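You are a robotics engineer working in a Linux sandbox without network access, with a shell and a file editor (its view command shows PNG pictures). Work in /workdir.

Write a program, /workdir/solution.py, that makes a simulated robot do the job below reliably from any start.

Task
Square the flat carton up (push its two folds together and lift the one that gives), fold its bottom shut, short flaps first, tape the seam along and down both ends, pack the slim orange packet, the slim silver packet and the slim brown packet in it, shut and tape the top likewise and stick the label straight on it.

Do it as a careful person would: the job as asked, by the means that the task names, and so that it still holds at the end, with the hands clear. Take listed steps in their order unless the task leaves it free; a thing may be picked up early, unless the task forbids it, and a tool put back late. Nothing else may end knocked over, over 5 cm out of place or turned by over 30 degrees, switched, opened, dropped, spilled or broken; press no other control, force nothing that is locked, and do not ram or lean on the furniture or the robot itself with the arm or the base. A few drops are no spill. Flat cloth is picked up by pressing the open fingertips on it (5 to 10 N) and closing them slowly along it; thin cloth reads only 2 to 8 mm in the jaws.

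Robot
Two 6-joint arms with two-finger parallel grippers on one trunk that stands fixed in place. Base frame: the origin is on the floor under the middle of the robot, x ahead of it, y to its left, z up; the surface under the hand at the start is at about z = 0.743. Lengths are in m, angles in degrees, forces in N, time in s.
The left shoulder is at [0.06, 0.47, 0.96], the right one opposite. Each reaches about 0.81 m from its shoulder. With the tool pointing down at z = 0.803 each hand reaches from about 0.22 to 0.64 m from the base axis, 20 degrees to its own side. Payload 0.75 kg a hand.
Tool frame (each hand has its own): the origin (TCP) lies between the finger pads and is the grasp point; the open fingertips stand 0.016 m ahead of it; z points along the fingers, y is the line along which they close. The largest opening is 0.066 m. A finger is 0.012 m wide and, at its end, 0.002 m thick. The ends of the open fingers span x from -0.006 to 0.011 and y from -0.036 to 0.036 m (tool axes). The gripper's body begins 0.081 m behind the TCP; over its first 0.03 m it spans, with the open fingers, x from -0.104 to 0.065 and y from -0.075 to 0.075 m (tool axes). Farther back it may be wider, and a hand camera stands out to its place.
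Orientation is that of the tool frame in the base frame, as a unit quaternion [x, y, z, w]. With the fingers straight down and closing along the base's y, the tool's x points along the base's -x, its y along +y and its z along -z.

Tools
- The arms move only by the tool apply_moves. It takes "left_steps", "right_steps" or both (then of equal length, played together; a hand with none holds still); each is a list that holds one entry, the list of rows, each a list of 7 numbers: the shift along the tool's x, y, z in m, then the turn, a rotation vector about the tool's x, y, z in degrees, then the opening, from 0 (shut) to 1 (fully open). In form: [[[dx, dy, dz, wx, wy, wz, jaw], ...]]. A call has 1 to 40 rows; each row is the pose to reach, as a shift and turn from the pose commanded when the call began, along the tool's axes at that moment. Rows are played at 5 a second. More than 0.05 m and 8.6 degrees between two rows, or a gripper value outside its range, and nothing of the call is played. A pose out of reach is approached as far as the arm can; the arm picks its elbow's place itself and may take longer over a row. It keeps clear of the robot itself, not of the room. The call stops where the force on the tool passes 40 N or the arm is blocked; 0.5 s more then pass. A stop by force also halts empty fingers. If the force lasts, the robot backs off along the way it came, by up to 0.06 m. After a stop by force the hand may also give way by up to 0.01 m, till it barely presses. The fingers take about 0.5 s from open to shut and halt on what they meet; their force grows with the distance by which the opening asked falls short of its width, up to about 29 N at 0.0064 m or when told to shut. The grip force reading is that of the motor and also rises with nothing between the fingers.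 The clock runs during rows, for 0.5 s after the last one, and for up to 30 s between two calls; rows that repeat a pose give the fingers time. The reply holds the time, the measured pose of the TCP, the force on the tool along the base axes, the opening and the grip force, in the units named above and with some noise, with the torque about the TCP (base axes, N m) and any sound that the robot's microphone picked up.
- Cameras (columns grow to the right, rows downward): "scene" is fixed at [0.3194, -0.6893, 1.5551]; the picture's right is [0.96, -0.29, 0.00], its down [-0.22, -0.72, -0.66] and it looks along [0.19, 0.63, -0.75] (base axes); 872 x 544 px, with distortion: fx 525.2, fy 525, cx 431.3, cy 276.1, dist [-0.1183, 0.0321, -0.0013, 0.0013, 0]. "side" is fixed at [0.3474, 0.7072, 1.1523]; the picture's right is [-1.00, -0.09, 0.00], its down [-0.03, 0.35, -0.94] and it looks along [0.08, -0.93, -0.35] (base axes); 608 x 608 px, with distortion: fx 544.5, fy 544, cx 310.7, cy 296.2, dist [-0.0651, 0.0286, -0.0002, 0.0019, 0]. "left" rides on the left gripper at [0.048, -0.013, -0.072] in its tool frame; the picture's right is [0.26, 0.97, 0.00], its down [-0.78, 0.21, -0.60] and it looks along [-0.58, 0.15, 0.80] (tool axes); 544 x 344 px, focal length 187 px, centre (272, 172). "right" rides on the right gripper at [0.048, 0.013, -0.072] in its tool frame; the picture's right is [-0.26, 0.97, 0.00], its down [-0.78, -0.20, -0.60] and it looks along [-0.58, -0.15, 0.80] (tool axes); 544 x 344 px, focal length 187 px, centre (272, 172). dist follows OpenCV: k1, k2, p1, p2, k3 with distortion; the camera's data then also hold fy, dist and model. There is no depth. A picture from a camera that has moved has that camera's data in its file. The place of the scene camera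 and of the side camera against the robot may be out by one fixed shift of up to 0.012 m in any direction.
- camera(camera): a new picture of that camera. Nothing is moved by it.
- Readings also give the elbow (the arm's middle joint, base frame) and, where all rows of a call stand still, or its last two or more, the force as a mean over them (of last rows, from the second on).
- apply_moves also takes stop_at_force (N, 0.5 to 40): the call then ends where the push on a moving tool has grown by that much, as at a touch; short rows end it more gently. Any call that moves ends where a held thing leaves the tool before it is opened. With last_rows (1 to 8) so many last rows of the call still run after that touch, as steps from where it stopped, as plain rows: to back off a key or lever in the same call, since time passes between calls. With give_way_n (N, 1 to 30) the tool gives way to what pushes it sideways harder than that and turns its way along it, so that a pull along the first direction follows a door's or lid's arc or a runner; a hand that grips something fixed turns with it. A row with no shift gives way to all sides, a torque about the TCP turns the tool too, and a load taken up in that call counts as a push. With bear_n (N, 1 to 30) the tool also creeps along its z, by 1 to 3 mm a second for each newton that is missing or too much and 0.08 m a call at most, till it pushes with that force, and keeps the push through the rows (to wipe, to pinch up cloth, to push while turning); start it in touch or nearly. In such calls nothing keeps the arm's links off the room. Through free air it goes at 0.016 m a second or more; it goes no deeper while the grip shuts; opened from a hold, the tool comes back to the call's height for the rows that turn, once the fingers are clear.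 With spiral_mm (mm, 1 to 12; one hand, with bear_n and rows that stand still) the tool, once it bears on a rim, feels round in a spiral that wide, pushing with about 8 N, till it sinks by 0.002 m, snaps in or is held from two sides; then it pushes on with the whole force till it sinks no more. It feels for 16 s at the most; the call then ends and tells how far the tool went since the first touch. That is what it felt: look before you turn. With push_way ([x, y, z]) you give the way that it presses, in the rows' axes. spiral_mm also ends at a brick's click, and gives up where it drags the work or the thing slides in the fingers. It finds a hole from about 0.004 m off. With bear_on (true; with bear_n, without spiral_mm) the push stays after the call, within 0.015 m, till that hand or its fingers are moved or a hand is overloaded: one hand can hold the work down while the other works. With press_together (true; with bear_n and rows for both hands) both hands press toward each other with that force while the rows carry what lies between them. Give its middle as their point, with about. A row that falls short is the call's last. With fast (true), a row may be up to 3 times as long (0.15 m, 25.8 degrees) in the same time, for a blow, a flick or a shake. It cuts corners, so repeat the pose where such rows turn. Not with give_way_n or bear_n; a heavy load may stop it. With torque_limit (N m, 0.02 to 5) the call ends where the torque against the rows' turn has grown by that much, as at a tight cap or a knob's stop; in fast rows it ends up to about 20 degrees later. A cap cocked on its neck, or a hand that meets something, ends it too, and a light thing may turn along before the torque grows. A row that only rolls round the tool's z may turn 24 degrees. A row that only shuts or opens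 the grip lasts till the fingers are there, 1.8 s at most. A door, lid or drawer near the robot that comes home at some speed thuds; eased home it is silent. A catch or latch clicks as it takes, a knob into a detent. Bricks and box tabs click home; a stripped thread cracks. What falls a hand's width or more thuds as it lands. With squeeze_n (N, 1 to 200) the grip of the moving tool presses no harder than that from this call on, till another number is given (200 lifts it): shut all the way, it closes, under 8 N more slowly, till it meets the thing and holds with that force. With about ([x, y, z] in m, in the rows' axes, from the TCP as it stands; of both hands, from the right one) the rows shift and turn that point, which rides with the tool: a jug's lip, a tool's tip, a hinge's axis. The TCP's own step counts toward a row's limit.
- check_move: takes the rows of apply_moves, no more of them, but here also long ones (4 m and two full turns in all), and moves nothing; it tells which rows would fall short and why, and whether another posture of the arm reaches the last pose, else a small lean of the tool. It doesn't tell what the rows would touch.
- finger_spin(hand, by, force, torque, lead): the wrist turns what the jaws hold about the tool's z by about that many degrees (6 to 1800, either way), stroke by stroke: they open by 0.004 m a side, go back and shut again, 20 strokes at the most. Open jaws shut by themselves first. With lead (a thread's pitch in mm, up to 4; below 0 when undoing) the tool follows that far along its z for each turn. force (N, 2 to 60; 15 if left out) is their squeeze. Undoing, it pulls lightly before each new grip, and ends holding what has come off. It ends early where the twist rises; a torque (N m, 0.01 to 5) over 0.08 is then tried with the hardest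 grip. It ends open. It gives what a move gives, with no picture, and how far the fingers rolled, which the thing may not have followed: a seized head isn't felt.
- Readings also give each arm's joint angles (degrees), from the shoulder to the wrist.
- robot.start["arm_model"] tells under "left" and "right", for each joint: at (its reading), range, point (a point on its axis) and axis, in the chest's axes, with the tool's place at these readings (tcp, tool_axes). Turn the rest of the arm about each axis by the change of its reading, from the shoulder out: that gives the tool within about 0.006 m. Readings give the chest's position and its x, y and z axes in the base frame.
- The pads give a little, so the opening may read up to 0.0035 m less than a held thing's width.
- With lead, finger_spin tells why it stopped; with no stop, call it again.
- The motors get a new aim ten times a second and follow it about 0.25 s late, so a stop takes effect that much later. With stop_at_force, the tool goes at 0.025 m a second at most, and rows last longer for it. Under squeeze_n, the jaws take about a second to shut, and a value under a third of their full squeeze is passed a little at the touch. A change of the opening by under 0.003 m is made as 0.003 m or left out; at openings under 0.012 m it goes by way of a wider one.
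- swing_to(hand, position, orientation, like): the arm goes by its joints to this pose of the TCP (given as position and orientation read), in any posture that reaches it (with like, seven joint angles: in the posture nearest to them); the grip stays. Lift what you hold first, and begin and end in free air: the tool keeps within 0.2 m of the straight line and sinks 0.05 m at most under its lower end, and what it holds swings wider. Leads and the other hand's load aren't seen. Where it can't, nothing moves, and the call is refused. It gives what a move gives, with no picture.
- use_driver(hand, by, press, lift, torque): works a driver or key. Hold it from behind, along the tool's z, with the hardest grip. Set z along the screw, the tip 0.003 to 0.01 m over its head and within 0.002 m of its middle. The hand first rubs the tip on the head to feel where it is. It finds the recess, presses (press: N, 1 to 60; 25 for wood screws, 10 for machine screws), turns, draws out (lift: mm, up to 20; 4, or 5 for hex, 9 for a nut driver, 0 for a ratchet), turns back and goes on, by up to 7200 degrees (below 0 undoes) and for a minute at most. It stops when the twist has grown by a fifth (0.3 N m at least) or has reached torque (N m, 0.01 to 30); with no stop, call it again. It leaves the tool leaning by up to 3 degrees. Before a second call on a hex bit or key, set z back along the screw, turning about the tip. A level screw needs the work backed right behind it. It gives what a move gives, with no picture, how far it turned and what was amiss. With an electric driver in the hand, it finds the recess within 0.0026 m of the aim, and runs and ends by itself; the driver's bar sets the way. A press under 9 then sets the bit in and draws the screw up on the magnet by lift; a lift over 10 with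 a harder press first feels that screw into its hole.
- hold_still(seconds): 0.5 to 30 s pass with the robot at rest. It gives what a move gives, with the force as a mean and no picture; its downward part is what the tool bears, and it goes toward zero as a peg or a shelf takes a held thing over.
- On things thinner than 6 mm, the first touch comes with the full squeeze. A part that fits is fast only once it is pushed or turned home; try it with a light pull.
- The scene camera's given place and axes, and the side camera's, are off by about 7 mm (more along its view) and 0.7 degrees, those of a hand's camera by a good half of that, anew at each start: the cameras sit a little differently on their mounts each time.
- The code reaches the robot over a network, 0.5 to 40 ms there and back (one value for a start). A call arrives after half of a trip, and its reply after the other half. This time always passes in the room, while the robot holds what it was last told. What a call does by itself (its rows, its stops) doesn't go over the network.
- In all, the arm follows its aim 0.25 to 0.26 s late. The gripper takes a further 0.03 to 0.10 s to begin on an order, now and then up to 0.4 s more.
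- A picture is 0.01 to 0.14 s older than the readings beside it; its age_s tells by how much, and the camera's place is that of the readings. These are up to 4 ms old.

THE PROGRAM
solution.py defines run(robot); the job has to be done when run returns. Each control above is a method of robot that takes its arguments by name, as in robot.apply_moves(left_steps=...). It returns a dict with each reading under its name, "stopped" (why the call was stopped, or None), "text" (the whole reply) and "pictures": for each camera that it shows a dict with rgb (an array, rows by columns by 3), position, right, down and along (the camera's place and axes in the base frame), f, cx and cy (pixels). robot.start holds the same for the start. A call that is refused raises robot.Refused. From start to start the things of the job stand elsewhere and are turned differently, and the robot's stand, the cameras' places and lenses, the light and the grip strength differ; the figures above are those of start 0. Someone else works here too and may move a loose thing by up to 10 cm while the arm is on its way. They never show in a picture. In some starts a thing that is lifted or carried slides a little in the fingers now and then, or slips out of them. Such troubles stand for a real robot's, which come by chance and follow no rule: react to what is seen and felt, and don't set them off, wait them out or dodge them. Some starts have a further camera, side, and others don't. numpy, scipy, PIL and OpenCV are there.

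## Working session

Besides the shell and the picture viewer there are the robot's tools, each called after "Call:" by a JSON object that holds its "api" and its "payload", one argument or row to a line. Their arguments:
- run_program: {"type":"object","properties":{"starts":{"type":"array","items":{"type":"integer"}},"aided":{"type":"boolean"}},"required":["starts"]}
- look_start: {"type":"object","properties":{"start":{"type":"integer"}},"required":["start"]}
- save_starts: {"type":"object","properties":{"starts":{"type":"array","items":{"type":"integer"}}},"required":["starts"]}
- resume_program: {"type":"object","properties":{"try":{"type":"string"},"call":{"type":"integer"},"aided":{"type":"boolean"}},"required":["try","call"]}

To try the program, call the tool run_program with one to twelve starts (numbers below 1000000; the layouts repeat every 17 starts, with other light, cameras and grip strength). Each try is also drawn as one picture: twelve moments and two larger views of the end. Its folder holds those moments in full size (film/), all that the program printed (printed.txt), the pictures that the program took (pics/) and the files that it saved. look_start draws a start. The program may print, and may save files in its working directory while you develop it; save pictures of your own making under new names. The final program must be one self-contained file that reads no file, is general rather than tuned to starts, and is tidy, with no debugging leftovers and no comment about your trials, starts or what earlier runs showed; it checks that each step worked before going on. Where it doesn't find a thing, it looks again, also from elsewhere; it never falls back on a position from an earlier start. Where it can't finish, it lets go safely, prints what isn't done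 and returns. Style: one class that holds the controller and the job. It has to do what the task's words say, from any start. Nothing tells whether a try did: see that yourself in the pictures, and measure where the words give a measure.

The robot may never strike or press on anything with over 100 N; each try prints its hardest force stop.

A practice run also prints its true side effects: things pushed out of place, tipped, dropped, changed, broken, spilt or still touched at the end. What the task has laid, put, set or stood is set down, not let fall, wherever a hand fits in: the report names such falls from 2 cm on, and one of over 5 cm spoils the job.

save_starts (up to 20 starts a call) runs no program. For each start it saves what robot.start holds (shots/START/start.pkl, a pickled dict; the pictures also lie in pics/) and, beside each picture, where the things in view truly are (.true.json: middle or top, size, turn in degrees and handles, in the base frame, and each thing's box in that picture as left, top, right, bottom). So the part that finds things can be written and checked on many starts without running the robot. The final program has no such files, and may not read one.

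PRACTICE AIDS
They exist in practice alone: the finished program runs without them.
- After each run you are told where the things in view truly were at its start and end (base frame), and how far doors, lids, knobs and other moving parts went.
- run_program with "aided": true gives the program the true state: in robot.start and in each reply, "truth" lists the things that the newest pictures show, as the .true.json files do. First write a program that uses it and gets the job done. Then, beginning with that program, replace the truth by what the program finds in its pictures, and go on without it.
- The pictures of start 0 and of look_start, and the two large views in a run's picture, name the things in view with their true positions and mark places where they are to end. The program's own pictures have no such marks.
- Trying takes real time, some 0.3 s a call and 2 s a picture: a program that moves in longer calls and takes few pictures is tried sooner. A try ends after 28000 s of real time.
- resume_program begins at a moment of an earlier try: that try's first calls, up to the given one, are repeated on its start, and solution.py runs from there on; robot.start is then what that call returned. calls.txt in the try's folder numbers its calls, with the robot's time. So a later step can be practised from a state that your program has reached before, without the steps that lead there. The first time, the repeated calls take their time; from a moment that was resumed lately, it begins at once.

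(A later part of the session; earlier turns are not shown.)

```bash
cd /workdir; ls; ls dev; ls runs | tail -40; cat solution.py
```

```text
dev
pics
runs
shots
solution.py
start0
v
__pycache__
cal.pkl
camfits.pkl
core.py
core2.py
crop.py
dry.py
exp.py
exp_tape2.py
fit_cam.py
fit_cam2.py
fit_cam3.py
fit_cam4.py
fit_k.py
fit_servo.py
last.sh
lay.py
mc.py
montage.py
t1.py
t2.py
t3.py
tools.py
002_start0
003_start10
004_start10
005_start10
006_start10
006_start15
006_start7
007_start10
008_start10
009_start10
010_start10
011_start10
012_start10
013_start10
014_start10
015_start10
016_start10
017_start10
018_start10
019_start10
020_start10
021_start10
022_start10
023_start10
024_start10
025_start10
026_start10
027_start10
028_start10
029_start10
030_start10
031_start10
032_start10
033_start10
import sys, traceback
def run(robot):
    sys.path.insert(0,'/workdir/dev')
    src=open('/workdir/dev/exp.py').read()
    open('exp_used.py','w').write(src)
    g={}
    out=sys.stdout; sys.stdout=open('out.txt','w',buffering=1)
    try:
        exec(compile(src,'exp.py','exec'),g)
        g['run'](robot)
    except Exception:
        print(traceback.format_exc(-2)[-400:]); print(traceback.format_exc()[-80:],file=out)
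    sys.stdout=out
```

```bash
cd /workdir/dev; cat core.py; cat core2.py
```

```text
import numpy as np, pickle, os, re, time, cv2
from scipy.spatial.transform import Rotation as Rot
np.set_printoptions(precision=4,suppress=True,linewidth=200)
HANDS=('left','right')
def unit(v): v=np.asarray(v,float); return v/np.linalg.norm(v)
def pose(p=(0,0,0),R=np.eye(3)):
    T=np.eye(4); T[:3,:3]=R; T[:3,3]=p; return T
def rot(axis,deg):
    if isinstance(axis,str): axis=np.eye(3)['xyz'.index(axis)]
    return Rot.from_rotvec(unit(axis)*np.radians(deg)).as_matrix()
def turn(axis,deg): return pose(R=rot(axis,deg))
def shift(x=0,y=0,z=0): return pose((x,y,z))
def inv(T): return pose(-T[:3,:3].T@T[:3,3],T[:3,:3].T)
def at(T,p): return np.asarray(p,float)@T[:3,:3].T+T[:3,3]
def aim(z,x=None,y=None):
    z=unit(z)
    if x is not None:
        y=unit(np.cross(z,x)); x=np.cross(y,z)
    else:
        x=unit(np.cross(y,z)); y=np.cross(z,x)
    return np.stack([x,y,z],1)
def gap(A,B):
    return np.linalg.norm(A[:3,3]-B[:3,3]),np.degrees(Rot.from_matrix(A[:3,:3].T@B[:3,:3]).magnitude())
def blend(A,B,s):
    rv=Rot.from_matrix(A[:3,:3].T@B[:3,:3]).as_rotvec()
    return pose(A[:3,3]*(1-s)+B[:3,3]*s,A[:3,:3]@Rot.from_rotvec(rv*s).as_matrix())
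UP,FORE,HAND,CROOK=0.3059,0.300,0.1998,11.23
LO=np.array([-175,-104,2,-175,-105,-175.]);HI=np.array([175,70,178,175,126,175.])
def sgn(h): return np.array([-1,1,1,-1,1,-1.]) if h=='left' else np.ones(6)
def shoulder(h): return np.array([0.06,0.47 if h=='left' else -0.47,0.96])
def chain(h,q):
    q=np.asarray(q)*sgn(h)
    R=rot('z',q[0]); e=shoulder(h)+R@rot('y',q[1]+CROOK)[:,2]*UP
    R=R@rot('y',q[1]+q[2]); w=e+R[:,2]*FORE
    R=R@rot('z',q[3])@rot('y',q[4])@rot('z',q[5])
    return e,w,pose(w+R[:,2]*HAND,R)
def fk(h,q): return chain(h,q)[2]
def ik_all(h,T):
    w=T[:3,3]-T[:3,2]*HAND-shoulder(h); d=np.linalg.norm(w)
    if d>UP+FORE-0.003: return []
    q1=np.degrees(np.arctan2(w[1],w[0]))
    bend=180-np.degrees(np.arccos((UP**2+FORE**2-d*d)/(2*UP*FORE)))
    q2=np.degrees(np.arctan2(np.hypot(w[0],w[1]),w[2])-np.arccos((UP**2+d*d-FORE**2)/(2*UP*d)))-CROOK
    q3=bend+CROOK
    M=(rot('z',q1)@rot('y',q2+q3)).T@T[:3,:3]
    b=np.degrees(np.arccos(np.clip(M[2,2],-1,1))); a=np.degrees(np.arctan2(M[1,2],M[0,2])); c=np.degrees(np.arctan2(M[2,1],-M[2,0]))
    out=[]
    for s in((a,b,c),(a+180,-b,c+180)):
        q=((np.array([q1,q2,q3,*s])+180)%360-180)*sgn(h)
        if np.all(q>LO) and np.all(q<HI): out.append(q)
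    return out
def ik(h,T,near):
    c=[q for q in ik_all(h,T) if q[4]*near[4]>0]
    return min(c,key=lambda q:np.abs(q-near).sum()) if c else None
class Bot:
    def __init__(s,robot,state=None):
        s.robot=robot; s.r=robot.start; s.n=0; s.log=[]
        s.cmd={h:s.read(h) for h in HANDS}; s.jaw={h:1.0 for h in HANDS}; s.T={}; s.m={}
        if state:
            d=pickle.load(open(state,'rb')); s.__dict__.update(d)
        s.note(s.r)
    def note(s,r):
        for t in r.get('truth') or []: s.T[t['name']]=t
    def save(s,tag=''):
        pickle.dump({k:getattr(s,k) for k in('cmd','jaw','n','T','m')},open(f'state_{s.n}.pkl','wb')); print('CHECKPOINT',s.n,tag,'t',s.r['time_s'])
        pickle.dump(s.log,open('log.pkl','wb'))
    def call(s,name,**kw):
        s.n+=1
        r=getattr(s.robot,name)(**kw); s.note(r)
        if 'left_position' in r: s.r=r
        for l in r['text'].split('\n'):
            if not re.match(r'(left_|right_|chest|time_s|taken|stops so far|(left|right) joints allow)',l): print('   >>',s.n,l)
        return r
    def read(s,h): return pose(s.r[h+'_position'],Rot.from_quat(s.r[h+'_orientation']).as_matrix())
    def q(s,h): return np.delete(np.array(s.r[h+'_joint angles']),2)
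    def force(s,h): return np.array(s.r.get(h+'_mean force',s.r[h+'_wrist_force']))
    def rep(s,tag='',hands=HANDS):
        for h in ([hands] if isinstance(hands,str) else hands):
            M=s.read(h); e=np.degrees(Rot.from_matrix(M[:3,:3]@s.cmd[h][:3,:3].T).as_rotvec())
            print(f'{s.n} {tag} {h[0]} p{M[:3,3].round(3)} err{((M[:3,3]-s.cmd[h][:3,3])*1000).round(0)} {e.round(1)} F{s.force(h).round(1)} w{s.r[h+"_gripper_width"]} g{s.r[h+"_gripper_force"]} q{s.q(h).round(0)}')
    def play(s,left=None,right=None,jaw=None,**kw):
        P={h:list(p) for h,p in(('left',left),('right',right)) if p is not None}
        n=max(map(len,P.values()))
        for h in P:
            P[h]+=[P[h][-1]]*(n-len(P[h]))
            if jaw is not None: s.jaw[h]=jaw[h] if isinstance(jaw,dict) else jaw
        for i in range(0,n,40):
            a={}
            for h in P:
                I=inv(s.cmd[h]); rows=[]
                for T in P[h][i:i+40]:
                    D=I@T; rows.append([float(x) for x in(*D[:3,3],*Rot.from_matrix(D[:3,:3]).as_rotvec(degrees=True),s.jaw[h])])
                a[h+'_steps']=[rows]
            r=s.call('apply_moves',**a,**kw)
            if 'out of reach' in r['text']: raise RuntimeError('short')
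            if r['stopped'] and 'stop_at_force' not in kw: s.pic('scene'); raise RuntimeError('stopped')
            if r['stopped']:
                m=re.search(r'row (\d+)',r['text']); k=int(m.group(1))-1 if m else 0
                for h in P:
                    seg=[s.cmd[h]]+P[h][i:i+40]; A,B=seg[k],seg[k+1]; d=B[:3,3]-A[:3,3]
                    t=(s.read(h)[:3,3]-A[:3,3])@d/(d@d) if d@d>1e-10 else 1
                    s.cmd[h]=blend(A,B,np.clip(t,0,1)); s.cmd[h][:3,3]=A[:3,3]+d*t
                if 'is now the measured one' in r['text']:
                    for h in HANDS: s.cmd[h]=s.read(h)
                return False
            for h in P: s.cmd[h]=P[h][i:i+40][-1]
            s.log.append((s.n,{h:s.cmd[h].copy() for h in HANDS},{k:v for k,v in r.items() if k not in('text','truth','pictures')}))
        return True
    def path(s,h,Ts,v=0.15,w=40,about=None):
        out=[]; A=s.cmd[h]; O=np.eye(4) if about is None else pose(about)
        for B in Ts:
            d,a=gap(A@O,B@O); d+=np.radians(a)*np.linalg.norm(O[:3,3])*0.7
            n=int(max(d/(v*0.2),a/(w*0.2)))+1
            out+=[blend(A@O,B@O,(k+1)/n)@inv(O) for k in range(n)]; A=B
        return out
    def go(s,left=None,right=None,v=0.15,w=40,about=None,**kw):
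        P={h:s.path(h,T if isinstance(T,list) else [T],v,w,about) for h,T in(('left',left),('right',right)) if T is not None}
        return s.play(**P,**kw)
    def settle(s,n=1,**want):
        for _ in range(n):
            P={}
            for h,T in want.items():
                M=s.read(h); C=s.cmd[h]
                P[h]=pose(C[:3,3]+0.8*(T[:3,3]-M[:3,3]),Rot.from_rotvec(0.8*Rot.from_matrix(T[:3,:3]@M[:3,:3].T).as_rotvec()).as_matrix()@C[:3,:3])
            s.go(**P)
    def swing(s,h,T,near=None):
        q=ik(h,T,s.q(h) if near is None else np.array(near))
        if q is None: raise RuntimeError('no ik')
        r=s.call('swing_to',hand=h,position=T[:3,3].tolist(),orientation=Rot.from_matrix(T[:3,:3]).as_quat().tolist(),like=np.insert(q,2,0).tolist())
        s.cmd[h]=T
    def grip(s,h,j,rows=1,**kw): return s.play(**{h:[s.cmd[h]]*rows},jaw=j,**kw)
    def hold(s,t=0.5): return s.call('hold_still',seconds=t)
    def pic(s,*cams,tag=''):
        for c in cams:
            p=s.call('camera',camera=c)['pictures'][c]
            import json
            f=f'p{s.n:03d}_{c}_{tag}'
            cv2.imwrite(f+'.png',p['rgb'][:,:,::-1])
            d={k:(v.tolist() if hasattr(v,'tolist') else v) for k,v in p.items() if k!='rgb'}
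            d['tcp']={h:s.read(h).tolist() for h in HANDS}; d['q']={h:s.q(h).tolist() for h in HANDS}; d['width']={h:s.r[h+'_gripper_width'] for h in HANDS}; d['truth']=s.T
            json.dump(d,open(f+'.json','w'))
        return p
    def carton(s):
        t=s.T['flat carton']
        print('   carton',t['centre'],t['yaw'],t['tilt'],' '.join(''.join(w[0] for w in k.split()[2:4])+'=%g'%v['now'] for k,v in sorted(s.T.items()) if 'now' in v and 'carton' in k and abs(v['now'])>0.05))
from core import *
from fit_servo import grav,frames
Z=np.array([0,0,1.])
FRIC=np.array([.2,.68,.47,.24,.18,.35])
SAG=np.array([[0,0,0,0],[3.3,1.7,1.0,0.2],[0,1.7,0.7,0],[0,0,2.5,1.3],[0,0,1.6,0.6],[0,0,0,-0.8]])
SOFT=np.array([.68,.28,.38,.72,.15,4.5])
def sag(h,q): return (grav(h,q)*SAG).sum(1)
def mount(x): return pose(x[6:9]*0.001,Rot.from_rotvec(x[9:12],degrees=True).as_matrix())
class Bot2(Bot):
    KEEP=('push','f','cmd','jaw','n','T','m','cal','goal','qg','dirn','bias')
    def __init__(s,robot,start=None,state=None):
        s.push={h:np.zeros(3) for h in HANDS}; s.f={h:np.zeros(3) for h in HANDS}
        if start is not None:
            C=pickle.load(open('/workdir/dev/cal.pkl','rb')); s.cal={h:C[start,h] for h in HANDS}
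        Bot.__init__(s,robot,state and '/workdir/runs/%s/state_%d.pkl'%state)
        if not state:
            s.qg={h:s.q(h)+s.cal[h][:6] for h in HANDS}; s.goal={h:s.true(h) for h in HANDS}
            s.dirn={h:np.zeros(6) for h in HANDS}; s.bias={h:np.zeros(6) for h in HANDS}
    def save(s,tag=''):
        pickle.dump({k:getattr(s,k) for k in s.KEEP},open(f'state_{s.n}.pkl','wb')); print('CHECKPOINT',s.n,tag,'t',s.r['time_s']); pickle.dump(s.log,open('log.pkl','wb'))
    def tfk(s,h,q): return pose(s.cal[h][12:]*0.001)@fk(h,q)
    def tik(s,h,T,near=None): return ik(h,pose(-s.cal[h][12:]*0.001)@T,s.qg[h] if near is None else np.array(near))
    def true(s,h): return s.tfk(h,s.q(h)+s.cal[h][:6])
    def rep(s,tag='',hands=HANDS):
        for h in ([hands] if isinstance(hands,str) else hands):
            M=s.true(h); e=np.degrees(Rot.from_matrix(M[:3,:3]@s.goal[h][:3,:3].T).as_rotvec())
            f=lambda a,k=0:','.join('%.*f'%(k,x) for x in a)
            print(f'{s.n} {tag} {h[0]} p {f(M[:3,3],3)} e {f((M[:3,3]-s.goal[h][:3,3])*1000)} r {f(e,1)} F {f(s.force(h))} w {s.r[h+"_gripper_width"]*1000:.1f} q {f(s.q(h))}')
    def order(s,h,q):
        s.dirn[h]=np.clip(s.dirn[h]+(q-s.qg[h])/0.15,-1,1); s.qg[h]=q
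        d=s.push[h]-s.f[h]; s.f[h]=s.f[h]+d*min(1,2.5/(np.linalg.norm(d)+1e-9))
        return fk(h,q-s.cal[h][:6]-sag(h,q)+FRIC*s.dirn[h]+s.bias[h]+s.give(h,q))
    def give(s,h,q):
        P,ax,_=frames(h,q); return SOFT*(np.cross(ax,fk(h,q)[:3,3]-P)@s.f[h])
    def play(s,left=None,right=None,**kw):
        P={}
        for h,Ts in(('left',left),('right',right)):
            if Ts is None: continue
            P[h]=[]
            for T in Ts:
                q=s.tik(h,T)
                if q is None or np.abs(q-s.qg[h]).max()>40: raise RuntimeError(f'no ik {h} {T[:3,3]} {s.qg[h]} {q}')
                P[h].append(s.order(h,q))
            s.goal[h]=Ts[-1]
        ok=Bot.play(s,**P,**kw)
        if not ok:
            for h in HANDS:
                q=ik(h,s.cmd[h],s.q(h)); s.qg[h]=q+s.cal[h][:6]+sag(h,q)-FRIC*s.dirn[h]-s.bias[h]-s.give(h,q); s.goal[h]=s.tfk(h,s.qg[h])
        return ok
    def path(s,h,Ts,v=0.15,w=35,about=None):
        keep=s.cmd[h]; s.cmd[h]=s.goal[h]; out=Bot.path(s,h,Ts,v,min(w,35),about); s.cmd[h]=keep; return out
    def settle(s,*hands,n=1):
        for _ in range(n):
            for h in hands:
                e=s.qg[h]-s.q(h)-s.cal[h][:6]; d=np.where(np.abs(e)>0.15,np.sign(e),s.dirn[h])
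                s.bias[h]=s.bias[h]+np.where(np.abs(e)>0.1,e*0.9,0); s.dirn[h]=d
            s.play(**{h:[s.goal[h]] for h in hands})
    def swing(s,h,T,near=None):
        q=s.tik(h,T,near)
        if q is None: raise RuntimeError(f'no ik {h} {T[:3,3]}')
        C=s.order(h,q); s.goal[h]=T
        Bot.swing(s,h,C,q)
    def grip(s,h,j,rows=1,**kw): return s.play(**{h:[s.goal[h]]*rows},jaw=j,**kw)
    def pic(s,*cams,tag=''):
        import json
        for c in cams:
            p=Bot.pic(s,c,tag=tag); f=f'p{s.n:03d}_{c}_{tag}.json'; d=json.load(open(f)); d['raw']={k:d[k] for k in('position','right','down','along')}
            d['true']={h:s.true(h).tolist() for h in HANDS}
            if c in HANDS:
                C=pose(p['position'],Rot.from_matrix(np.stack([p['right'],p['down'],p['along']],1)).as_matrix())
                C=s.true(c)@inv(fk(c,s.q(c)))@C@mount(s.cal[c])
                d['position']=C[:3,3].tolist(); d['right'],d['down'],d['along']=C[:3,:3].T.tolist()
            json.dump(d,open(f,'w'))
    def wline(s,h,q1,n):
        q0=s.qg[h]; p0,p1=fk(h,q0)[:3,3],fk(h,q1)[:3,3]; out=[]
        for t in np.linspace(0,1,n+1):
            q=q0+(q1-q0)*t
            for _ in range(4):
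                P,ax,_R=frames(h,q); p=fk(h,q)[:3,3]; J=np.cross(ax[:3],p-P[:3]).T
                q[:3]+=np.degrees(np.linalg.solve(J.T@J+1e-4*np.eye(3),J.T@(p0+(p1-p0)*t-p)))
            out.append(q)
        return out
    def jgo(s,left=None,right=None,near=None,w=35,v=0.17,**kw):
        """straight TCP line, wrist joints interpolated"""
        P={}; Q={h:s.tik(h,T,near[h] if isinstance(near,dict) else near) for h,T in(('left',left),('right',right)) if T is not None}
        n=1
        for h,q in Q.items():
            if q is None: raise RuntimeError('no ik '+h)
            Ts=[fk(h,x) for x in s.wline(h,q,10)]; g=np.array([gap(A,B) for A,B in zip(Ts,Ts[1:])]).max(0)*10
            n=max(n,int(max(g[0]/(v*.2),g[1]/(w*.2),np.abs(q-s.qg[h]).max()/10))+1)
        for h,q in Q.items():
            P[h]=[s.order(h,x) for x in s.wline(h,q,n)[1:]]; s.goal[h]=s.tfk(h,q)
        return Bot.play(s,**P,**kw)
    def ang(s):
        g=lambda n:'%.0f'%s.T['flat carton '+n]['now'] if 'flat carton '+n in s.T else '?'
        t=s.T['flat carton']
        return f"c {t['centre']} yaw {t['yaw']} tilt {t['tilt']} wall {g('left wall')}/{g('right wall')} "+' '.join(e+' '+','.join(g(f'{n} {e} flap') for n in('left','right','front','back')) for e in('bottom','top'))
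def gun_truth(t,guess):
    from scipy.optimize import least_squares
    c=np.array(t['centre']); h=np.array(t['handles'][0])
    def res(x):
        R=Rot.from_rotvec(x).as_matrix()@guess[:3,:3]; X=R[:,0]; y=np.radians(t['yaw'])
        return np.r_[(R@[-.0927,-.0178,0]-(h-c))*1000/.4,(np.degrees(np.arccos(np.clip(R[2,2],-1,1)))-t['tilt'])/.3,(X[1]*np.cos(y)-X[0]*np.sin(y))*57/(.3*np.hypot(*X[:2])+.01),(np.abs(R[2])@t['size']-np.ptp(t['foot_top_z']))*1000/.6]
    R=Rot.from_rotvec(least_squares(res,np.zeros(3)).x).as_matrix()@guess[:3,:3]
    return pose(c,R)@shift(z=-.029)
```

```bash
cd /workdir/runs; for r in 010 017 018 021; do echo "=== $r"; cat ${r}_start10/exp_used.py; done
```

```text
=== 010
from core2 import *
from fit_cam import flat_truth
def run(robot):
    b=Bot2(robot,state=('008_start10',17)); T=b.T
    def frame():
        F=flat_truth(T); F[2,3]=0.745; b.m.update(F=F); return F[:3,3],F[:3,0],F[:3,1]
    c,u,v=frame()
    def tip(a,z,lean,y=0):
        d=-Z*np.cos(np.radians(lean))-u*np.sin(np.radians(lean))
        return pose(c+u*a+Z*z,aim(d,x=-v))@shift(-0.003,-y,-0.016)
    ang=lambda:180-T['flat carton back wall']['now']
    def rep(): print(b.n,'zl %.1f zr %.1f'%((at(b.true('left'),[0.003,0,0.016])[2]-c[2])*1000,(at(b.true('right'),[0.003,-0.033,0.016])[2]-c[2])*1000),b.force('left').round(),b.force('right').round(),'ang',ang(),'tilt',T['flat carton']['tilt'])
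    for z0 in(0.0095,0.011,0.008):
        b.go(left=tip(-0.124,0.001,-35),right=tip(0.297,z0,18,-0.033),v=0.04); rep()
        for k in range(1,5):
            b.go(left=tip(-0.122+k*0.005,0.001+k*0.002,-35),right=tip(0.291-k*0.007,z0+k*0.001,18,-0.033),v=0.04); rep()
            if ang()>6: break
        for j in range(1,5):
            if ang()>6: break
            b.go(left=tip(-0.122+k*0.005+j*0.003,0.009,-35),right=tip(0.291-k*0.007-j*0.003,z0+0.004+j*0.004,18,-0.033),v=0.04); rep()
        if ang()>6: break
        b.go(left=tip(-0.122,0.002,-35),right=tip(0.29,0.01,18,-0.033),v=0.06)
        b.go(left=tip(-0.13,0.002,-35),right=tip(0.31,0.01,18,-0.033),v=0.06); c,u,v=frame()
    b.pic('side','right'); b.save()
    if ang()<6 and not hasattr(robot,'dry'): return
    def arc(a,push): return tip(0.12+0.17*np.cos(np.radians(a))-push,0.003+0.17*np.sin(np.radians(a))-push*0.1,18+max(0,a-20)*0.35,-0.033)
    for a0,a1 in((ang(),45),(45,60),(60,81),(81,96)):
        if a0>a1-3: continue
        b.go(left=tip(-0.116,0.001,-35),right=[arc(a,0.012) for a in np.arange(a0+3,a1+1,3)],v=0.06); rep()
    b.pic('scene','side','left'); b.save()
    for a in(90,80,70,60,50): b.go(right=arc(a,0.003),v=0.06); rep()
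    b.hold(5); b.pic('scene'); b.carton(); b.save()
=== 017
from core2 import *
def run(robot):
    b=Bot2(robot,state=('011_start10',45)); T=b.T
    def frame():
        t=T['flat carton']; F=pose([*t['centre'][:2],0.745],rot('z',t['yaw'])); b.m['F']=F; return F[:3,3],F[:3,0],F[:3,1]
    def tip(a,z,lean,y=0):
        d=-Z*np.cos(np.radians(lean))-u*np.sin(np.radians(lean))
        return pose(c+u*a+Z*z,aim(d,x=-v))@shift(-0.003,-y,-0.016)
    ang=lambda:round(180-T['flat carton back wall']['now'],1)
    def rep(t=''): print(b.n,t,b.force('right').round(),'ang',ang(),'tilt',T['flat carton']['tilt'],T['flat carton']['centre'],T['flat carton']['yaw'])
    def hook(a,lean): s,k=np.sin(np.radians(a)),np.cos(np.radians(a)); return tip(0.12+0.16*k+0.001*s,0.003+0.16*s,lean,-0.033)
    def top(a,press): s,k=np.sin(np.radians(a)),np.cos(np.radians(a)); return tip(0.061+0.17*k,0.006+0.17*s-press,10,0.033)
    for target,wait in((100,20),(135,0.5),(155,0.5),(168,0.5)):
        c,u,v=frame(); a0=min(ang(),95)
        b.go(left=[tip(-0.14,0.05,-35),tip(-0.122,0.001,-35)],right=[shift(*u*0.02+Z*0.03)@hook(a0,25),shift(*u*0.02)@hook(a0,25)],v=0.1)
        b.go(right=[hook(a,25) for a in np.linspace(a0,100,8)]+[top(100,0.008)],v=0.06); rep('pressed')
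        b.go(left=[tip(-0.17,0.06,-35),tip(-0.3,0.16,-35)]); rep('left gone')
        for a1 in np.arange(100,target+1,17)[1:].tolist()+[target]:
            b.go(right=[top(a,0.008) for a in(a1-8,a1)],v=0.06); rep(a1)
        b.hold(wait); b.pic('scene')
        b.go(right=[top(a,0.006) for a in np.linspace(target,90,8)],v=0.06); rep('back')
        b.go(right=shift(*u*0.08+Z*0.04)@b.goal['right'],v=0.05); b.hold(2); rep('released'); b.save()
        if ang()>100: break
=== 018
from core2 import *
def run(robot):
    b=Bot2(robot,state=('017_start10',65)); T=b.T
    t=T['flat carton']; C=pose([*t['centre'][:2],0.745+0.088],rot('z',t['yaw']))@shift(0.006)
    def hands(C,out,up,tilt):
        return {h:C@pose([sg*(0.123+out),0,up],aim([-sg*np.cos(np.radians(tilt)),0,-np.sin(np.radians(tilt))],x=[0,0,-1]))@shift(-0.003,0,-0.016) for h,sg in(('left',-1),('right',1))}
    b.go(right=shift(0,-0.05,0.05)@b.goal['right'])
    b.jgo(**hands(C,0.07,0.12,30),jaw=1,near={'left':[30,46,102,116,74,-150],'right':[8,42,115,97,87,-150]}); b.rep()
    b.go(**hands(C,0.02,0.02,12)); b.go(**hands(C,0,0.02,12),v=0.05); b.rep(); print(b.ang())
    b.push={'left':C[:3,0]*6,'right':-C[:3,0]*6}; b.play(**{h:[x]*3 for h,x in b.goal.items()}); b.rep(); b.pic('scene'); print(b.ang())
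    C1=shift(z=0.09)@C
    b.go(**hands(C1,0,0.02,0),v=0.1); b.rep(); print(b.ang())
    C2=pose([0.43,-0.08,C1[2,3]],rot('z',-90)@rot('x',-90))
    b.go(**hands(C2,0,0.02,0),v=0.1,w=30); b.rep(); b.pic('scene'); print(b.ang())
    C2[2,3]=0.745+0.137
    b.go(**hands(C2,0,0.02,0),v=0.04); b.rep(); print(b.ang())
    b.push={h:np.zeros(3) for h in HANDS}; b.play(**{h:[x]*3 for h,x in b.goal.items()})
    b.go(**hands(C2,0.05,0.02,0),v=0.08); b.pic('side','scene'); print(b.ang()); b.m['C']=C2; b.save()
    for k,t in T.items():
        if 'carton' in k: print(t)
=== 021
from core2 import *
S=lambda a:np.sin(np.radians(a)); K=lambda a:np.cos(np.radians(a))
def run(robot):
    b=Bot2(robot,state=('019_start10',90)); T=b.T
    B=pose([0.427,-0.08,0.932],rot('z',-90))
    def short(a,lean,r=0.04,off=0.003):
        return {h:B@pose([sg*(0.122-r*S(a)+off*K(a)),0.018,-0.004+r*K(a)+off*S(a)],rot('x',13)@aim([-sg*S(lean),0,-K(lean)],x=[0,-1,0]))@shift(-0.003,0,-0.016) for h,sg in(('left',-1),('right',1))}
    def fold(a0,a1,f=4):
        P=[short(a,np.interp(a,[0,60,150],[55,35,5])) for a in np.linspace(a0,a1,3)]
        b.push={h:B[:3,:3]@np.array([-sg*K(a1),0,-S(a1)])*f for h,sg in(('left',-1),('right',1))}
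        b.go(**{h:[p[h] for p in P] for h in HANDS},v=0.08); print(a1,b.force('left'),b.force('right'),b.ang())
    fold(55,90,2)
    for a in(90,110,130,150): fold(a,min(a+20,160))
    b.pic('scene')
    fold(160,50,0); b.hold(2); print(b.ang()); b.save()
    fold(50,110); fold(110,150); b.hold(25); print(b.ang()); fold(150,50,0); b.hold(10); print(b.ang()); b.pic('scene'); b.save()
```

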